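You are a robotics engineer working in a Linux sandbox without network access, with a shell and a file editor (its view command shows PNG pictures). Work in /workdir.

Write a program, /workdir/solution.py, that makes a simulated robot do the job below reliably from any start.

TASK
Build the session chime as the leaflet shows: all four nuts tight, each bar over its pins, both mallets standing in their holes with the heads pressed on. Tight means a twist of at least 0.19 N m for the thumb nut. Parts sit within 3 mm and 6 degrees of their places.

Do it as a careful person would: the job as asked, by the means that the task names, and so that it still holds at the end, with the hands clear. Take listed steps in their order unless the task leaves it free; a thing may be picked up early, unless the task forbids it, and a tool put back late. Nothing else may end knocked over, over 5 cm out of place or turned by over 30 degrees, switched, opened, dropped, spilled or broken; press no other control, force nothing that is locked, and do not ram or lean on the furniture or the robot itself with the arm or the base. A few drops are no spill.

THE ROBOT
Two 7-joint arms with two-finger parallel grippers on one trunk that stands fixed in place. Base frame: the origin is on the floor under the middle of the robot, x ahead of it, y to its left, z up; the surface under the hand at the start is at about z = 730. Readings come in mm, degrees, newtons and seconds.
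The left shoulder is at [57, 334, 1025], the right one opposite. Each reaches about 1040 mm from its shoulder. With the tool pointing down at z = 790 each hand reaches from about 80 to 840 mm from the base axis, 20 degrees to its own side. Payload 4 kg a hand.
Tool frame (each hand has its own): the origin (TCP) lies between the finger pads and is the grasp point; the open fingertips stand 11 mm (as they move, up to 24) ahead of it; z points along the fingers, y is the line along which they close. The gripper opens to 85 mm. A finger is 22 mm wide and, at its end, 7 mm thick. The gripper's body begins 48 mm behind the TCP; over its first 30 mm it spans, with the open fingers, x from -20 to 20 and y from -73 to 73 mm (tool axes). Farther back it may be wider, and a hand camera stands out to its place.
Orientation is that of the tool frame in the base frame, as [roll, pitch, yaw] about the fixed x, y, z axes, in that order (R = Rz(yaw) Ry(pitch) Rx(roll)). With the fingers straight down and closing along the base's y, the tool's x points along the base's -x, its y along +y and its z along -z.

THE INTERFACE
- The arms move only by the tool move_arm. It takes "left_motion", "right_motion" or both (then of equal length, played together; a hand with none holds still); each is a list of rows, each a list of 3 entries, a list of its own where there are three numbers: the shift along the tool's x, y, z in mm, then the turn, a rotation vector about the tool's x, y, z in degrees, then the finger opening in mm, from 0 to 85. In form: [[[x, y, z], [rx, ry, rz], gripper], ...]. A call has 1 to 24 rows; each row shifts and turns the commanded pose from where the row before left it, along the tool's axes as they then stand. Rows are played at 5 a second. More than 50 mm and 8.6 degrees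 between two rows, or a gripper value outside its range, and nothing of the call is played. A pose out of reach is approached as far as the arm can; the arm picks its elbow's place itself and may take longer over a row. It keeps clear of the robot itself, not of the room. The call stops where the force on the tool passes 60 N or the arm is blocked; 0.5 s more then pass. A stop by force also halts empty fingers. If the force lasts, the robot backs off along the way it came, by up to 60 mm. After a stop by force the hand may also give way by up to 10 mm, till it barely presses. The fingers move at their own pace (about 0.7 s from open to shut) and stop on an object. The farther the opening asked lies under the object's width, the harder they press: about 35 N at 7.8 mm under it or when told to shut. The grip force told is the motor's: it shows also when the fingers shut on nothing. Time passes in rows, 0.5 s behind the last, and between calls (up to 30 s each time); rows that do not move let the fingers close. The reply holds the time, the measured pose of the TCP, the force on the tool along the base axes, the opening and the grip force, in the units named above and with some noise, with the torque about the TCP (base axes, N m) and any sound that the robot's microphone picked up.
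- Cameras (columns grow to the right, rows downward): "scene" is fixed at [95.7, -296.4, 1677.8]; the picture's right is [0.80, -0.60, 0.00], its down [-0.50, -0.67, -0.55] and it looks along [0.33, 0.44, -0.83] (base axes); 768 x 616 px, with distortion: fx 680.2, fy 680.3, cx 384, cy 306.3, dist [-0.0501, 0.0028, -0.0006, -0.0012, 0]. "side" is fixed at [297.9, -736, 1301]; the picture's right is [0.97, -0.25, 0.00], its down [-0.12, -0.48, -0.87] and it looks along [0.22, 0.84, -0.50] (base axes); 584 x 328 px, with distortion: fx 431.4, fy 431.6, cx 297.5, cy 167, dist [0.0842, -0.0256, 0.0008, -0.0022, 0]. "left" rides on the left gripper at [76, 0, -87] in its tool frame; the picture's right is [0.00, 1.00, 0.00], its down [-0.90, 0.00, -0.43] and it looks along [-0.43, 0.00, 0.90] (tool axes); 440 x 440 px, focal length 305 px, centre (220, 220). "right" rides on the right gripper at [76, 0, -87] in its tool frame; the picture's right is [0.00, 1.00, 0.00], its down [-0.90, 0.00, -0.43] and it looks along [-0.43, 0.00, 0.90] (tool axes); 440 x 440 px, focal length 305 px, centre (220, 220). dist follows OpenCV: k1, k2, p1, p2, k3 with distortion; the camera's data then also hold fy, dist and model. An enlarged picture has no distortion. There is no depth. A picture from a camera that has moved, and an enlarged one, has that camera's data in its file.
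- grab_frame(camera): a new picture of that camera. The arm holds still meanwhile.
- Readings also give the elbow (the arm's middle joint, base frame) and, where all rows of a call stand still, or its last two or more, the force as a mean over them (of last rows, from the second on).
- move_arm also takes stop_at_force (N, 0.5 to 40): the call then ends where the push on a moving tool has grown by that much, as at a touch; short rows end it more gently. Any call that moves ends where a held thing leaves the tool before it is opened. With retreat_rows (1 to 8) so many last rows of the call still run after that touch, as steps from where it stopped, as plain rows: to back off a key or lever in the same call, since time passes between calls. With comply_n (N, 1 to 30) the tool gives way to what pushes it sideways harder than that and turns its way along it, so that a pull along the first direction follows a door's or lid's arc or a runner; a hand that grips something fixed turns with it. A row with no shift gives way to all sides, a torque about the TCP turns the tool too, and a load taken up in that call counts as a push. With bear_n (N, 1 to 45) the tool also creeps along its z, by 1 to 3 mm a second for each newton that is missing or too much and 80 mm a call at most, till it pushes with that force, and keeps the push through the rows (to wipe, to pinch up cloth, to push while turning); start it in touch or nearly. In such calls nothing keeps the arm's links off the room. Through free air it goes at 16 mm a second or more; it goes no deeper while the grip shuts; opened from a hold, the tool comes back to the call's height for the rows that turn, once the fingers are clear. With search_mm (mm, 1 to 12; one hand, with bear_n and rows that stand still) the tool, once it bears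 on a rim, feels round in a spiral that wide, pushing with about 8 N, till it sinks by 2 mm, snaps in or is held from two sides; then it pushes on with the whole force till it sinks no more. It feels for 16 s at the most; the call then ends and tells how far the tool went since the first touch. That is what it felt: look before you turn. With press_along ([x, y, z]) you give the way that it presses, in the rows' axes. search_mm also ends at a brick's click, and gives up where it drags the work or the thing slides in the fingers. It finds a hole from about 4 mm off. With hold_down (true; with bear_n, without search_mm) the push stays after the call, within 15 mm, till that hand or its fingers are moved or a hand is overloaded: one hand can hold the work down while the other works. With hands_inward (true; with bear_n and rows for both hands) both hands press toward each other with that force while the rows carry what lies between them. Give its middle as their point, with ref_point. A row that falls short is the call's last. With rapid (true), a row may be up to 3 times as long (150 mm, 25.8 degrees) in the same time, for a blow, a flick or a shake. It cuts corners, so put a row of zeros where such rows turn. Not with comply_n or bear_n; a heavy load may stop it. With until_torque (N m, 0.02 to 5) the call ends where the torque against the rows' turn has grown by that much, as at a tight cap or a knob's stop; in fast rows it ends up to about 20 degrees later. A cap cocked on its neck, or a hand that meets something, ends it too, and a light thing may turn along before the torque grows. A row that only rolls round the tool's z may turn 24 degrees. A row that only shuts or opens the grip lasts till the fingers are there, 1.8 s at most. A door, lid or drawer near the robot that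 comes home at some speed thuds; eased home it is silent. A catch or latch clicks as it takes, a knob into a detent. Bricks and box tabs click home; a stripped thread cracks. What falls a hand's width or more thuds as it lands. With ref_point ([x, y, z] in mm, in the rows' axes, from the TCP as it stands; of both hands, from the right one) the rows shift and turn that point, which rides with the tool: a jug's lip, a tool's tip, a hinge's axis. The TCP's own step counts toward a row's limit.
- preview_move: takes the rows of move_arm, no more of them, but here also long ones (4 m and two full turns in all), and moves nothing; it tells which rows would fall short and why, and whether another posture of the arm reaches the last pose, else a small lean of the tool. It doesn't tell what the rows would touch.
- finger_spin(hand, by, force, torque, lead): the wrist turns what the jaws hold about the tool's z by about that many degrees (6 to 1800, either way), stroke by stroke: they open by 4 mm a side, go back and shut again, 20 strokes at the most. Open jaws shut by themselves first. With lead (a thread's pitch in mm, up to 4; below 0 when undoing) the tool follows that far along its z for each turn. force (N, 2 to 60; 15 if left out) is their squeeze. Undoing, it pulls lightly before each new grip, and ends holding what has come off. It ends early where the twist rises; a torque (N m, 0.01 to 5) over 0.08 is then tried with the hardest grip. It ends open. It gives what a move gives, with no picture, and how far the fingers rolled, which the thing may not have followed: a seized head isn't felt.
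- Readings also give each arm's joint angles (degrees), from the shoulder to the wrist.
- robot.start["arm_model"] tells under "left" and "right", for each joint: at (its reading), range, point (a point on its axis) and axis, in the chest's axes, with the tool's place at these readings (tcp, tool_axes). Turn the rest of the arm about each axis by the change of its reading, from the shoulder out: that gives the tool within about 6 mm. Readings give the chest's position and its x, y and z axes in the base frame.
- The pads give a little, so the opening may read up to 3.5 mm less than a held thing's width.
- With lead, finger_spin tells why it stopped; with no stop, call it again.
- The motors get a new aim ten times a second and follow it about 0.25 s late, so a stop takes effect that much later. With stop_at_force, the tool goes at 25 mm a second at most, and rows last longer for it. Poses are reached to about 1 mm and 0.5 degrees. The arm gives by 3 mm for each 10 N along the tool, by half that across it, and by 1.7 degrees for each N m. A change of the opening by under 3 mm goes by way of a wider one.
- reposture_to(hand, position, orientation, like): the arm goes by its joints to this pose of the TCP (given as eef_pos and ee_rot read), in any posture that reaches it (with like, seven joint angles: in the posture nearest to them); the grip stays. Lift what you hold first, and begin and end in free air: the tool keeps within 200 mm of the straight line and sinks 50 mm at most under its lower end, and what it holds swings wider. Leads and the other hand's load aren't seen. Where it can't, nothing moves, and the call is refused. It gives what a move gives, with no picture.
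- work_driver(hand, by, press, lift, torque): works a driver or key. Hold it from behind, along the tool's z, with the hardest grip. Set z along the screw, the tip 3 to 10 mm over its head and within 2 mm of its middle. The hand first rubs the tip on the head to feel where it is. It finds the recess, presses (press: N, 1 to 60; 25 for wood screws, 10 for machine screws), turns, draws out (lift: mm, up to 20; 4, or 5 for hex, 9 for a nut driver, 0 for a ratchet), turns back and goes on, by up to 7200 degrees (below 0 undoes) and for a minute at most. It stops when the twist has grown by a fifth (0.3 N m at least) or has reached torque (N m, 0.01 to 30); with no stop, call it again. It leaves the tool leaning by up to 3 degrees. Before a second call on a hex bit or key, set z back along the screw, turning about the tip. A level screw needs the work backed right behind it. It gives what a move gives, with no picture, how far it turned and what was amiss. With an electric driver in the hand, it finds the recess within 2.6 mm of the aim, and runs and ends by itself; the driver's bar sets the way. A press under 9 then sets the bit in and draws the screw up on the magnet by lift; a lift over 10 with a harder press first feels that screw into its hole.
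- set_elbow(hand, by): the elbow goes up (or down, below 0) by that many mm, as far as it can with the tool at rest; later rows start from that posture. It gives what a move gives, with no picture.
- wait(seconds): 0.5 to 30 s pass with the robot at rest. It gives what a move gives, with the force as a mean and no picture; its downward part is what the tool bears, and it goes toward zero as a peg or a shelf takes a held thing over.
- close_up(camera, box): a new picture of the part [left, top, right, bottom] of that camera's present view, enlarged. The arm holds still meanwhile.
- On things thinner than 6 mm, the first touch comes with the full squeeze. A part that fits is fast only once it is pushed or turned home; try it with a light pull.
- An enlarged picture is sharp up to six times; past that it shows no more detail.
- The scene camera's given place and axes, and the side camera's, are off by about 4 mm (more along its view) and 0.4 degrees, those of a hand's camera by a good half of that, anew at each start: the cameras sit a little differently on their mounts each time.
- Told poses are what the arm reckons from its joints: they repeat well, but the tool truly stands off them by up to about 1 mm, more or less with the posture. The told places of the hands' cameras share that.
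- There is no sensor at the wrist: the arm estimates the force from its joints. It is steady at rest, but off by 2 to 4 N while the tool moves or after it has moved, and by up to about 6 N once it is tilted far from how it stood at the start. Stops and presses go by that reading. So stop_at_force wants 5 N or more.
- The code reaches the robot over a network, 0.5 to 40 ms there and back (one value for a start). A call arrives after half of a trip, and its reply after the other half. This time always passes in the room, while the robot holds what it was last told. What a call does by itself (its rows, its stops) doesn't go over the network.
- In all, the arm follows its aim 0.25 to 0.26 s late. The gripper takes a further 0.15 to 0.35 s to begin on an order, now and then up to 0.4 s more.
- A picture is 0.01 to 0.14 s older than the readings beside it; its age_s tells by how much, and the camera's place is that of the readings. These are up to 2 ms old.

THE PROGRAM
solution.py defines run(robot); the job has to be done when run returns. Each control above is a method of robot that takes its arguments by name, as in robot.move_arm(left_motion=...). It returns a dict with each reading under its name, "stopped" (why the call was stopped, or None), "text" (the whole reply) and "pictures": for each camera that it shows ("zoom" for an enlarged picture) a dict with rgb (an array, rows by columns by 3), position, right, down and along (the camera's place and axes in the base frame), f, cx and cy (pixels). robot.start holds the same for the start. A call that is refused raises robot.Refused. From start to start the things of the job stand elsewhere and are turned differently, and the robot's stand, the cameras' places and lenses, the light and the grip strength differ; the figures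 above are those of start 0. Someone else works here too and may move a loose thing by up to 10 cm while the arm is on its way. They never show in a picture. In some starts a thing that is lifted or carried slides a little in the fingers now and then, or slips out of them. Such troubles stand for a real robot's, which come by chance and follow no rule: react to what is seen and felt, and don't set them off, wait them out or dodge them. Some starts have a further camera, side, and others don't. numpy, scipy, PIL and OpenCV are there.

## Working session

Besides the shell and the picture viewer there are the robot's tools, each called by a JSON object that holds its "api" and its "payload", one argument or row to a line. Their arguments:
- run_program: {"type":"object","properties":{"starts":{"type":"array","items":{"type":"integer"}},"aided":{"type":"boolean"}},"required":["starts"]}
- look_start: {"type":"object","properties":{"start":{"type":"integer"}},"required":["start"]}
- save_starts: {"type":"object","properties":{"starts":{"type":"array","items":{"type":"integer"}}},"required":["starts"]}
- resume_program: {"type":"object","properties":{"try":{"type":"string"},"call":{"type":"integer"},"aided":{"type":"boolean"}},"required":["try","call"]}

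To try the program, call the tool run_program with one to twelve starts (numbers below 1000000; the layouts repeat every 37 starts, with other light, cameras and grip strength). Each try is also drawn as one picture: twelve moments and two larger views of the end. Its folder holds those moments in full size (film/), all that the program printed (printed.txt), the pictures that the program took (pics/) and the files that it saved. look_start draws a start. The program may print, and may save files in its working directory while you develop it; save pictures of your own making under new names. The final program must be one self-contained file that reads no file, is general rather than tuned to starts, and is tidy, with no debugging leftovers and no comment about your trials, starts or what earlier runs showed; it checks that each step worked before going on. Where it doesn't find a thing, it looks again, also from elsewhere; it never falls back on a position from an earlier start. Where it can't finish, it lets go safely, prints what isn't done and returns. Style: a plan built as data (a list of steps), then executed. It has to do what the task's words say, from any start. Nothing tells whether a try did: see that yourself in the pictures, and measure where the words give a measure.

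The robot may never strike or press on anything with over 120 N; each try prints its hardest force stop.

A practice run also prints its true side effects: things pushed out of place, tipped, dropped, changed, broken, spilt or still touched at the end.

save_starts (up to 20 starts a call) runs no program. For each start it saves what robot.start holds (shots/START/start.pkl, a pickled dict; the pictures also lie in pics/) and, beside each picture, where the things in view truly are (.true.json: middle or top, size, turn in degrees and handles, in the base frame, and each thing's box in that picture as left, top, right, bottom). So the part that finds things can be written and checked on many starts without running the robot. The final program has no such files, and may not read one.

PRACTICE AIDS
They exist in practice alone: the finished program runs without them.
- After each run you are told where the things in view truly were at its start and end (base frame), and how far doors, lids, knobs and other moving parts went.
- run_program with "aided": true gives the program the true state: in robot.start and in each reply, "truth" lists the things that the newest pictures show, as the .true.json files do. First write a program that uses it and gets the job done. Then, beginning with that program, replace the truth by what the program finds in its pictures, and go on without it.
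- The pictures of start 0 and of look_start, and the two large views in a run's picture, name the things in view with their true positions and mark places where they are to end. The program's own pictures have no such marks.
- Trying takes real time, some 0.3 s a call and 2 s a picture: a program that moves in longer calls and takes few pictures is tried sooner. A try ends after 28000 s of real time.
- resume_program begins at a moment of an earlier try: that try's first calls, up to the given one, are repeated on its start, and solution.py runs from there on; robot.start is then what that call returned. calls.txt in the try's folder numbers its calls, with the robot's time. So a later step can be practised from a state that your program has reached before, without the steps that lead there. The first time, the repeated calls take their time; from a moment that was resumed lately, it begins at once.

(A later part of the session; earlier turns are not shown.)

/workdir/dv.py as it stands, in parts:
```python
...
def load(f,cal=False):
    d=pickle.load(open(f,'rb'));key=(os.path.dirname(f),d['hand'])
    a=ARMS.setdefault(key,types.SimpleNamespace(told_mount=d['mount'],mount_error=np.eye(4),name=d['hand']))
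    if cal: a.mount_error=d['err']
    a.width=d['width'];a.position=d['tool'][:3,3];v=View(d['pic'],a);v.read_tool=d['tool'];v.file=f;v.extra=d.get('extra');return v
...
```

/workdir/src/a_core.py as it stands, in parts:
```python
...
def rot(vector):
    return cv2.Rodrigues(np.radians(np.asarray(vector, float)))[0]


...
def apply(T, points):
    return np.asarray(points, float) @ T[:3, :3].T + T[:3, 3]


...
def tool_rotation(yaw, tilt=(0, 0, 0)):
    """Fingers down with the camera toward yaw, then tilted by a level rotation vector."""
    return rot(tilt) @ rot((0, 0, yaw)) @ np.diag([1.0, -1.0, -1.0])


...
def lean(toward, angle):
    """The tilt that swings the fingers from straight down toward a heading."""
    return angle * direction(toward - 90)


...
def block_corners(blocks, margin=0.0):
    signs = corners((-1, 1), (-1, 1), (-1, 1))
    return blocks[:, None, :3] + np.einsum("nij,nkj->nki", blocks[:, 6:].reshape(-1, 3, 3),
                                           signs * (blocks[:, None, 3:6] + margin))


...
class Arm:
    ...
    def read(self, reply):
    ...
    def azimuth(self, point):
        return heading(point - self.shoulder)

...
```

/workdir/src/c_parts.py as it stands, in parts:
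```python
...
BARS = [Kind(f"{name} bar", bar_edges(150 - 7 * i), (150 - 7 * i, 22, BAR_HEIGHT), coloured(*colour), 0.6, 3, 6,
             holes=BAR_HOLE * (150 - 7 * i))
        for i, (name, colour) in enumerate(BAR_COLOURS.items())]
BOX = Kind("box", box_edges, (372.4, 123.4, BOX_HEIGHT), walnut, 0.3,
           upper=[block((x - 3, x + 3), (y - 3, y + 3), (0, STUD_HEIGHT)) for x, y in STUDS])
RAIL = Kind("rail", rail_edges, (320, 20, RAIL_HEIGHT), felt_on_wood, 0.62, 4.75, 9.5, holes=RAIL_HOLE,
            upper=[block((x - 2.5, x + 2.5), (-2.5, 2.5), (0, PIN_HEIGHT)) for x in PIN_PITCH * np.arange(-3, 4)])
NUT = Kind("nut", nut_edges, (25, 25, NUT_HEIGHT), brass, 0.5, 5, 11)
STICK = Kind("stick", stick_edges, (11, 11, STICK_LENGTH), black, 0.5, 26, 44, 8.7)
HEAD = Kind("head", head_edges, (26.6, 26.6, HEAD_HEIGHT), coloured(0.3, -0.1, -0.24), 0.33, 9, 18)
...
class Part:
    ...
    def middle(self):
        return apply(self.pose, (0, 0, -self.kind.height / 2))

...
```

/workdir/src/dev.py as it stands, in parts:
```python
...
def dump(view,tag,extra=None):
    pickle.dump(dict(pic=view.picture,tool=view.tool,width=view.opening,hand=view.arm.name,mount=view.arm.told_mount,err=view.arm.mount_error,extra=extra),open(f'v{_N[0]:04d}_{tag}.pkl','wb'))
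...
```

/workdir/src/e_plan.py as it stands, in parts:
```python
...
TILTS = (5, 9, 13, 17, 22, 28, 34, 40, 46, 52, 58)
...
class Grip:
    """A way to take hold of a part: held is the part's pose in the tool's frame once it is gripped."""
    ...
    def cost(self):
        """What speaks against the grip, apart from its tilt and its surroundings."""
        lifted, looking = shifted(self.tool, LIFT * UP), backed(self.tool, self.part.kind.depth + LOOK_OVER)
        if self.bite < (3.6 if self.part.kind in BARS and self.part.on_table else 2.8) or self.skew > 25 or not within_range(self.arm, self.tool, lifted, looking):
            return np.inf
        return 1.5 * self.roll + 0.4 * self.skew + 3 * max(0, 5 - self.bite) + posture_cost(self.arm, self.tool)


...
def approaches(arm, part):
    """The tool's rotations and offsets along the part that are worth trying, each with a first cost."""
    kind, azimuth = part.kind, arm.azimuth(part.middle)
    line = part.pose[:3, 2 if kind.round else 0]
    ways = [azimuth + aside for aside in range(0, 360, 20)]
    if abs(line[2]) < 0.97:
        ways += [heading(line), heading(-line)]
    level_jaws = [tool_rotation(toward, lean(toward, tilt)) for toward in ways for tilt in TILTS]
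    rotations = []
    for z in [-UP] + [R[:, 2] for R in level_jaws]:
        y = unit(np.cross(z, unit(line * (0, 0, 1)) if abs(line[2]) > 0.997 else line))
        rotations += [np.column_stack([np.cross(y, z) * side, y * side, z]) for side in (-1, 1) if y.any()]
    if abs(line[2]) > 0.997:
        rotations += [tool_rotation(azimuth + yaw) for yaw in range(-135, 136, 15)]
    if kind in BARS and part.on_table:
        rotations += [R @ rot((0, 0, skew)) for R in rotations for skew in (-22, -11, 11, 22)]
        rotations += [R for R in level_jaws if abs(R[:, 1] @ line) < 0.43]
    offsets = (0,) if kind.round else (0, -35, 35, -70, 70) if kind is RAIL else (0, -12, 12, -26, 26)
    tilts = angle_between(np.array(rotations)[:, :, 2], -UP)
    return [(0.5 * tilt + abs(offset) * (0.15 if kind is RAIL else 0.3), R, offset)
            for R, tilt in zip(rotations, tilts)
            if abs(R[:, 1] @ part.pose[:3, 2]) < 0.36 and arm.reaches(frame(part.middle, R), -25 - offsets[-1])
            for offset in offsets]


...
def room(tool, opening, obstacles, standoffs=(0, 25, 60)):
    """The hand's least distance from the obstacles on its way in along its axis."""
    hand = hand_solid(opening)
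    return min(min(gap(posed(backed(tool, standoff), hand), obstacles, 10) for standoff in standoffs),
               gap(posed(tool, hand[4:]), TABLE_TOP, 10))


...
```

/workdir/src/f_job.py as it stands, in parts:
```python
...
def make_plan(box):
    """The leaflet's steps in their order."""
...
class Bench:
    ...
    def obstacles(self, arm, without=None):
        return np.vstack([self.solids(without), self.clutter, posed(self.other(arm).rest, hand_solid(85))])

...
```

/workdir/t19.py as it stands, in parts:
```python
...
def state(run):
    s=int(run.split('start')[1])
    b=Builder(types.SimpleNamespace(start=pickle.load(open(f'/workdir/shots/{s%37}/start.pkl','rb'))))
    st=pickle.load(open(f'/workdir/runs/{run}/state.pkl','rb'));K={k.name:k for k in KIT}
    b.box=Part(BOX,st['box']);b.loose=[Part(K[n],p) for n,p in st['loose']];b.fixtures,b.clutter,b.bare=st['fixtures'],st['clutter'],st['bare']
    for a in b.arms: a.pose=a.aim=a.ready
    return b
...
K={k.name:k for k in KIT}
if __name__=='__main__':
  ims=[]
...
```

View /workdir/v/a.png

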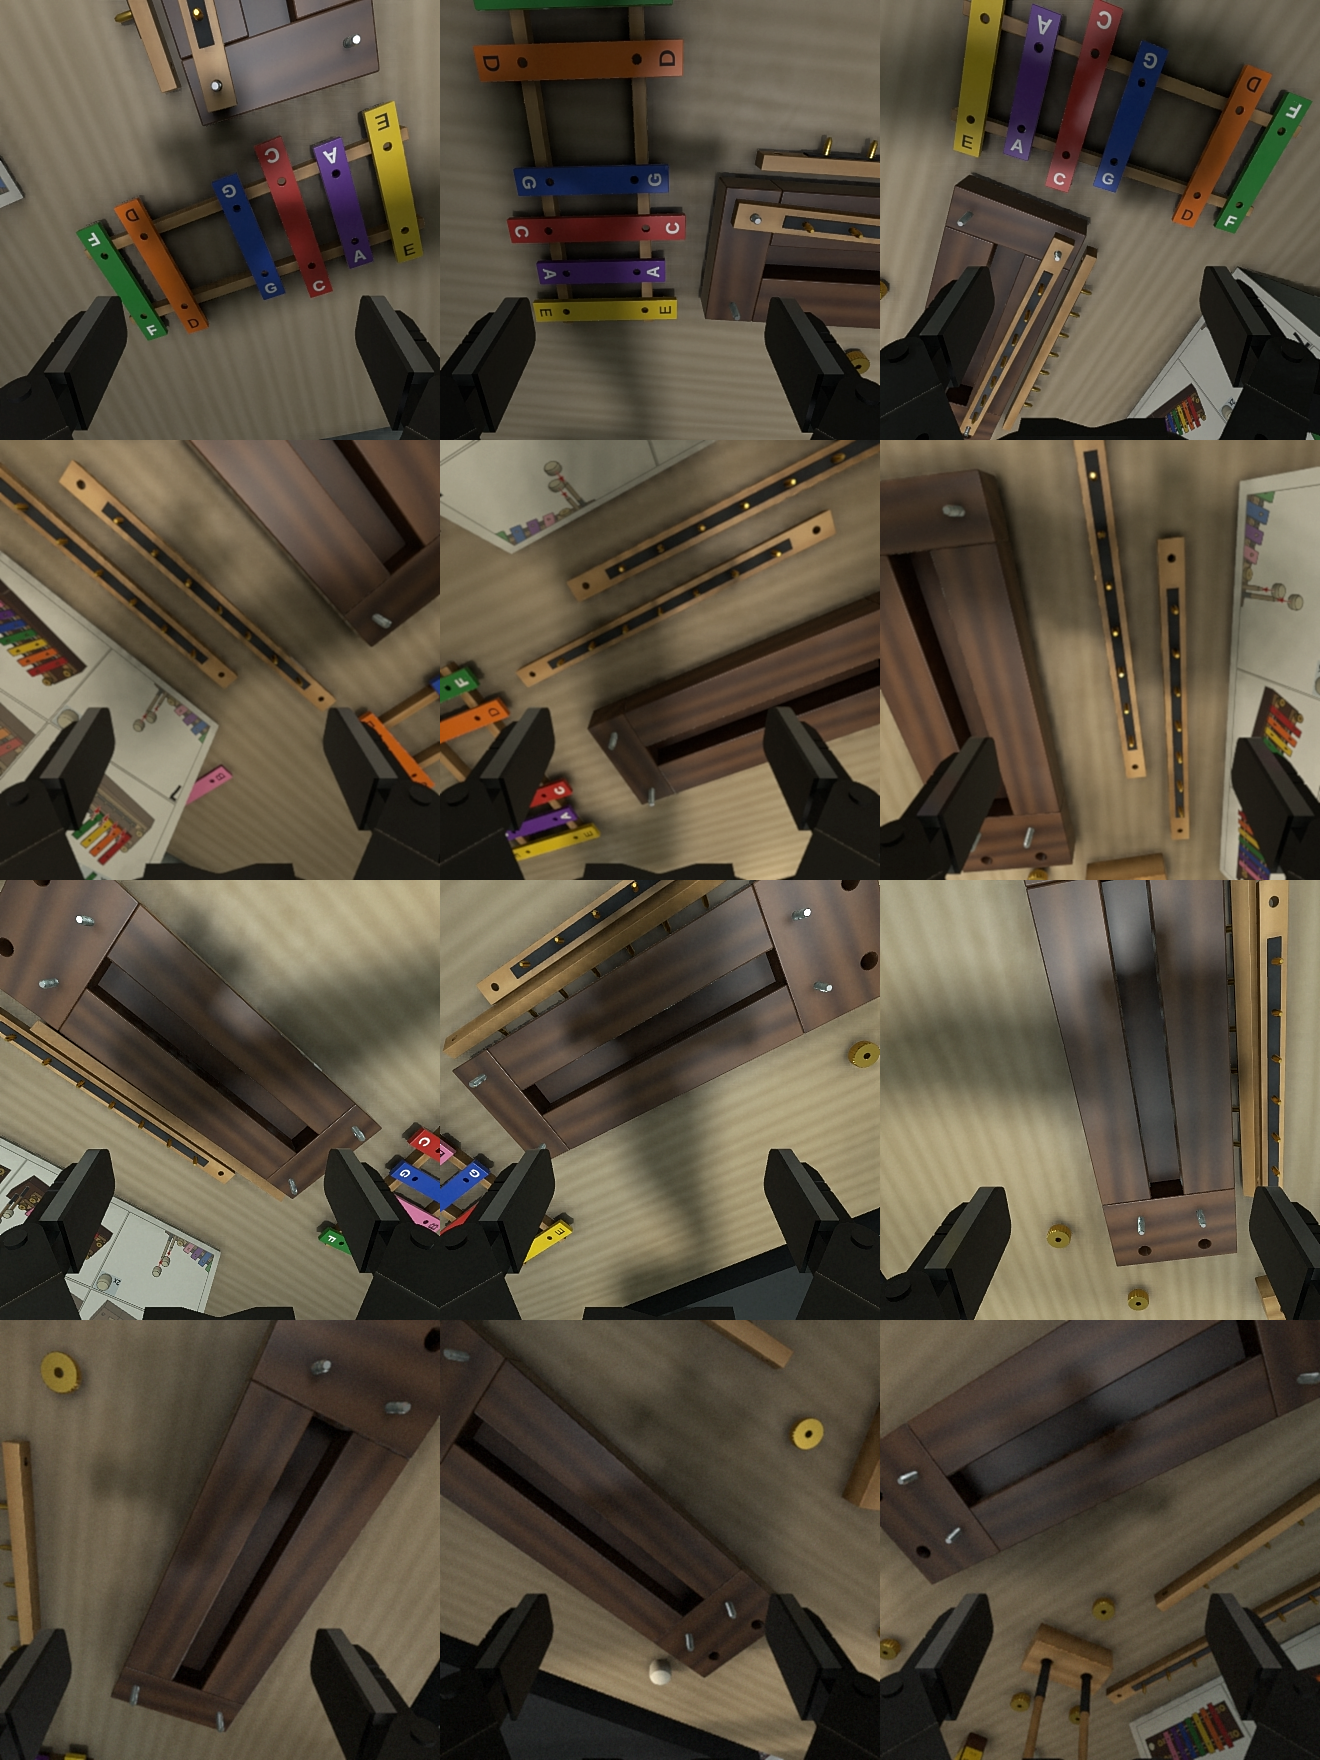

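```bash
cd /workdir && cat t30.py; cat > t30.py <<'E'
from t19 import *
b=state('021_start13');plan=make_plan(b.box.pose)
for p in b.loose:
    if p.kind in (NUT,STICK,HEAD): print(p.kind.name,p.middle.round())
print(np.round(b.fixtures[[0,1,-1,-2],:6]), np.round(b.clutter[:,:6])[np.abs(b.clutter[:,1]+300)<150])
nut=max([p for p in b.loose if p.kind is NUT],key=lambda p:p.middle[0]);arm=b.arms[1]
obs=b.obstacles(arm,nut);res=[]
az=arm.azimuth(nut.middle)
for aside in range(-90,91,10):
  for tilt in (0,)+TILTS:
    for yaw in range(-180,180,15):
        R=tool_rotation(az+yaw,lean(az+aside,tilt))
        if abs(R[2,1])>.6: continue
        g=Grip(arm,nut,R,0);c=g.cost()
        if c<np.inf: res.append((round(room(g.tool,g.opening,obs),1),aside,tilt,yaw,round(g.roll),round(g.bite,1),round(c)))
res.sort(reverse=True);print(len(res));[print(r) for r in res[:25]]
E
python3 t30.py
```

```text
from t19 import *
b=state('021_start13');part=[p for p in b.loose if p.kind is NUT and p.pose[0,3]>800][0];arm=b.arms[1];O=b.obstacles(arm,part)
step=make_plan(b.box.pose)[5];R=[]
for c,Rr,off in approaches(arm,part):
    g=Grip(arm,part,Rr,off)
    if g.cost()<1e9: R.append((round(float(room(g.tool,g.opening,O)),1),round(angle_between(Rr[:,2],-UP)),round(heading(Rr[:,2])),round(heading(Rr[:,0])),b.detour(g),len(R),g))
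R.sort(key=lambda r:r[:6]);print(len(R),[r[:5] for r in R[-8:]])
g=R[-1][6];print([o[:6].round().tolist() for o in O if gap(posed(g.tool,hand_solid(g.opening)),o[None])<5][:5])
im=np.clip(Chart([view(b,f) for f in sorted(glob.glob('/workdir/runs/021_start13/v00[0-3]*_survey.pkl'))],WORK_AREA,TABLE+15).colour@np.linalg.inv(OPPONENT).T*80+140,0,255).astype('u1').copy()
for c in block_corners(O):
    cv2.polylines(im,[cv2.convexHull(np.round((c[:,:2]-(180,-620))/2).astype('i4'))],True,(255,0,0))
cv2.imwrite('/workdir/v/a.png',cv2.resize(im[::-1,:,::-1][300:,150:],None,fx=1.6,fy=1.6))
nut [ 645. -234.  737.]
nut [ 587. -232.  737.]
nut [ 508. -254.  737.]
stick [ 706. -259.  809.]
nut [ 817. -285.  737.]
stick [ 756. -268.  809.]
head [ 450. -175.  741.]
head [ 568. -307.  741.]
[[ 895.   -4.  864.    2.  210.  150.]
 [ 917.   -5.  736.  100.  210.    5.]
 [ 756. -268.  746.   27.   26.   16.]
 [ 706. -259.  746.   27.   26.   16.]] [[ 612. -441.  782.   17.   14.   52.]
 [ 643. -445.  782.   18.   18.   52.]
 [ 675. -445.  782.   18.   18.   52.]
 [ 707. -445.  782.   18.   18.   52.]
 [ 734. -445.  782.   13.   18.   52.]
 [ 612. -415.  782.   17.   16.   52.]
 [ 632. -421.  782.    7.   10.   52.]
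 [ 685. -417.  782.    8.   14.   52.]
 [ 707. -417.  782.   18.   14.   52.]
 [ 724. -426.  782.    3.    5.   52.]]
1380
(np.float64(7.6), 60, 22, 0, 19, np.float64(3.2), 37)
(np.float64(4.1), 60, 17, -15, 16, np.float64(4.0), 31)
(np.float64(3.2), 50, 22, 0, 17, np.float64(4.4), 27)
(np.float64(1.7), 50, 22, -15, 20, np.float64(2.8), 36)
(np.float64(-0.5), 40, 17, -15, 14, np.float64(6.0), 21)
(np.float64(-1.5), 70, 22, 75, 2, np.float64(8.8), 14)
(np.float64(-1.5), 70, 22, -105, 2, np.float64(8.8), 14)
(np.float64(-2.0), 60, 13, -15, 13, np.float64(6.0), 24)
(np.float64(-2.1), 70, 46, 75, 4, np.float64(7.6), 16)
(np.float64(-2.4), 40, 22, 0, 14, np.float64(5.6), 21)
(np.float64(-2.7), 60, 17, 0, 15, np.float64(5.2), 27)
(np.float64(-3.0), 50, 17, -15, 15, np.float64(4.0), 26)
(np.float64(-3.5), 70, 22, 90, 7, np.float64(8.4), 23)
(np.float64(-3.5), 70, 22, -90, 7, np.float64(8.4), 20)
(np.float64(-3.6), 60, 17, -30, 17, np.float64(4.4), 30)
(np.float64(-3.6), 60, 13, -30, 13, np.float64(6.4), 25)
(np.float64(-3.8), 60, 22, 15, 15, np.float64(5.2), 26)
(np.float64(-4.0), 60, 13, 0, 11, np.float64(6.4), 22)
(np.float64(-4.1), 70, 40, 60, 6, np.float64(9.2), 18)
(np.float64(-4.3), 50, 13, -15, 12, np.float64(6.0), 20)
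(np.float64(-4.4), 70, 28, 90, 9, np.float64(8.4), 25)
(np.float64(-4.4), 70, 28, -90, 9, np.float64(8.4), 21)
(np.float64(-4.6), 70, 34, 60, 6, np.float64(9.6), 17)
(np.float64(-5.2), 50, 17, 0, 13, np.float64(6.4), 21)
(np.float64(-5.3), 40, 9, 0, 6, np.float64(9.2), 13)
```

```bash
cd /workdir && python3 - <<'E'
import re
p='src/e_plan.py';s=open(p).read()
s=s.replace("""        rotations += [tool_rotation(azimuth + yaw) for yaw in range(-135, 136, 15)]
""","""        rotations += [tool_rotation(azimuth + yaw) for yaw in range(-135, 136, 15)]
        rotations += [R @ rot((0, 0, turn)) for R in level_jaws if kind.round for turn in range(-160, 180, 20) if turn]
""")
open(p,'w').write(s)
E
cat > t33.py <<'E'
from t19 import *
import json
P=[]
for s in range(20):
    T=json.load(open(glob.glob(f'/workdir/shots/{s}/pics/*scene*.true.json')[0]))
    T=T if isinstance(T,list) else T.get('things',T)
    if s==0: print(T[0])
    for t in T:
        n=t['name'];p=t.get('middle') or t.get('top')
        P.append((s,n,*p))
pickle.dump(P,open('/workdir/v/P.pkl','wb'))
print(sorted({p[1] for p in P}))
E
python3 t33.py | cut -c1-900; ls -d runs/*/state.pkl | sed 's#runs/##;s#/state.pkl##' | tr '\n' ' '
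```

```text
{'name': 'sound box', 'centre': [383.0, 40.0, 758.0], 'size': [373.0, 124.0, 56.0], 'yaw': -102.0, 'tilt': 0, 'foot_top_z': [730.0, 786.0], 'box': [319, 290, 501, 536]}
014_start1 014_start17 014_start3 014_start4 014_start5 014_start7 018_start0 018_start10 018_start11 018_start3 018_start6 018_start7 018_start8 018_start9 019_start3 019_start7 019_start8 021_start12 021_start13 021_start15 021_start16 021_start18 021_start19 021_start3 021_start7 Traceback (most recent call last):
  File "/workdir/t33.py", line 10, in <module>
    P.append((s,n,*p))
             ^^^^^^^^
TypeError: Value after * must be an iterable, not NoneType
```

```bash
cd /workdir && cat > t33.py <<'E'
import json,glob,pickle,numpy as np
import matplotlib; matplotlib.use('Agg')
E
python3 t33.py 2>&1 | tail -1; cat > t33.py <<'E'
import json,glob,pickle,numpy as np,cv2
P={}
for s in range(20):
  for f in glob.glob(f'/workdir/shots/{s}/pics/*.true.json'):
    T=json.load(open(f));T=T if isinstance(T,list) else T.get('things',T)
    for t in T:
        if 'centre' in t: P[s,t['name'],tuple(t['centre'])]=t
pickle.dump(P,open('/workdir/v/P.pkl','wb'))
print(sorted({k[1] for k in P}))
im=np.full((1000,1300,3),255,'u1')
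def px(x,y): return int(650-y),int(1100-x)
for (s,n,c),t in P.items():
    col=(0,160,220) if 'nut' in n else (200,0,0) if 'head' in n else (0,0,0) if 'stand' in n else (200,0,200) if 'pink' in n else (0,160,0) if 'rack' in n else (0,60,120) if 'box' in n else None
    if 'leaflet' in n or 'sheet' in n: col=(160,160,160)
    if col is None: continue
    if 'nut' in n or 'head' in n: cv2.circle(im,px(*c[:2]),4,col,-1)
    else:
        b=cv2.boxPoints(((c[0],c[1]),tuple(t['size'][:2]),t['yaw']));cv2.polylines(im,[np.int32([px(*q) for q in b])],True,col)
    if c[0]>720: cv2.putText(im,str(s),px(*c[:2]),0,.4,col)
for y in (334,-334): cv2.circle(im,px(57,y),728,(0,0,255))
cv2.imwrite('/workdir/v/a.png',im[:900])
E
python3 t33.py
```

```text
ModuleNotFoundError: No module named 'matplotlib'
['blue bar', 'green bar', 'mallet stick', 'orange bar', 'pin rail', 'pink bar', 'purple bar', 'red bar', 'sound box', 'thumb nut', 'yellow bar']
```

```bash
cd /workdir && cat > t33.py <<'E'
from t19 import *
RUNS={int(f.split('start')[1].split('/')[0]):f.split('/')[3] for f in sorted(glob.glob('/workdir/runs/*/state.pkl'))}
if __name__=='__main__':
  im=np.full((900,1300,3),255,'u1')
  def px(x,y): return int(650-y),int(1100-x)
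  for s,run in RUNS.items():
    b=state(run)
    for p in b.loose+[b.box]:
        col={NUT:(0,160,220),HEAD:(200,0,0),BARS[6]:(200,0,200),BOX:(0,60,120),STICK:(0,0,0),RAIL:(150,200,150)}.get(p.kind)
        if col is None: continue
        if p.kind.round: cv2.circle(im,px(*p.middle[:2]),4,col,-1)
        else: cv2.polylines(im,[cv2.convexHull(np.int32([px(*q[:2]) for q in apply(p.pose,p.kind.corners)]))],True,col)
        if p.middle[0]>720 and p.kind is not RAIL: cv2.putText(im,str(s),px(*p.middle[:2]),0,.45,col)
    cv2.polylines(im,[cv2.convexHull(np.int32([px(*q[:2]) for q in block_corners(b.fixtures[1:2])[0]]))],True,(190,190,190))
  for y in (334,-334): cv2.circle(im,px(57,y),728,(0,0,255))
  cv2.imwrite('/workdir/v/a.png',im)
E
python3 t33.py
```

```text
(no output)
```

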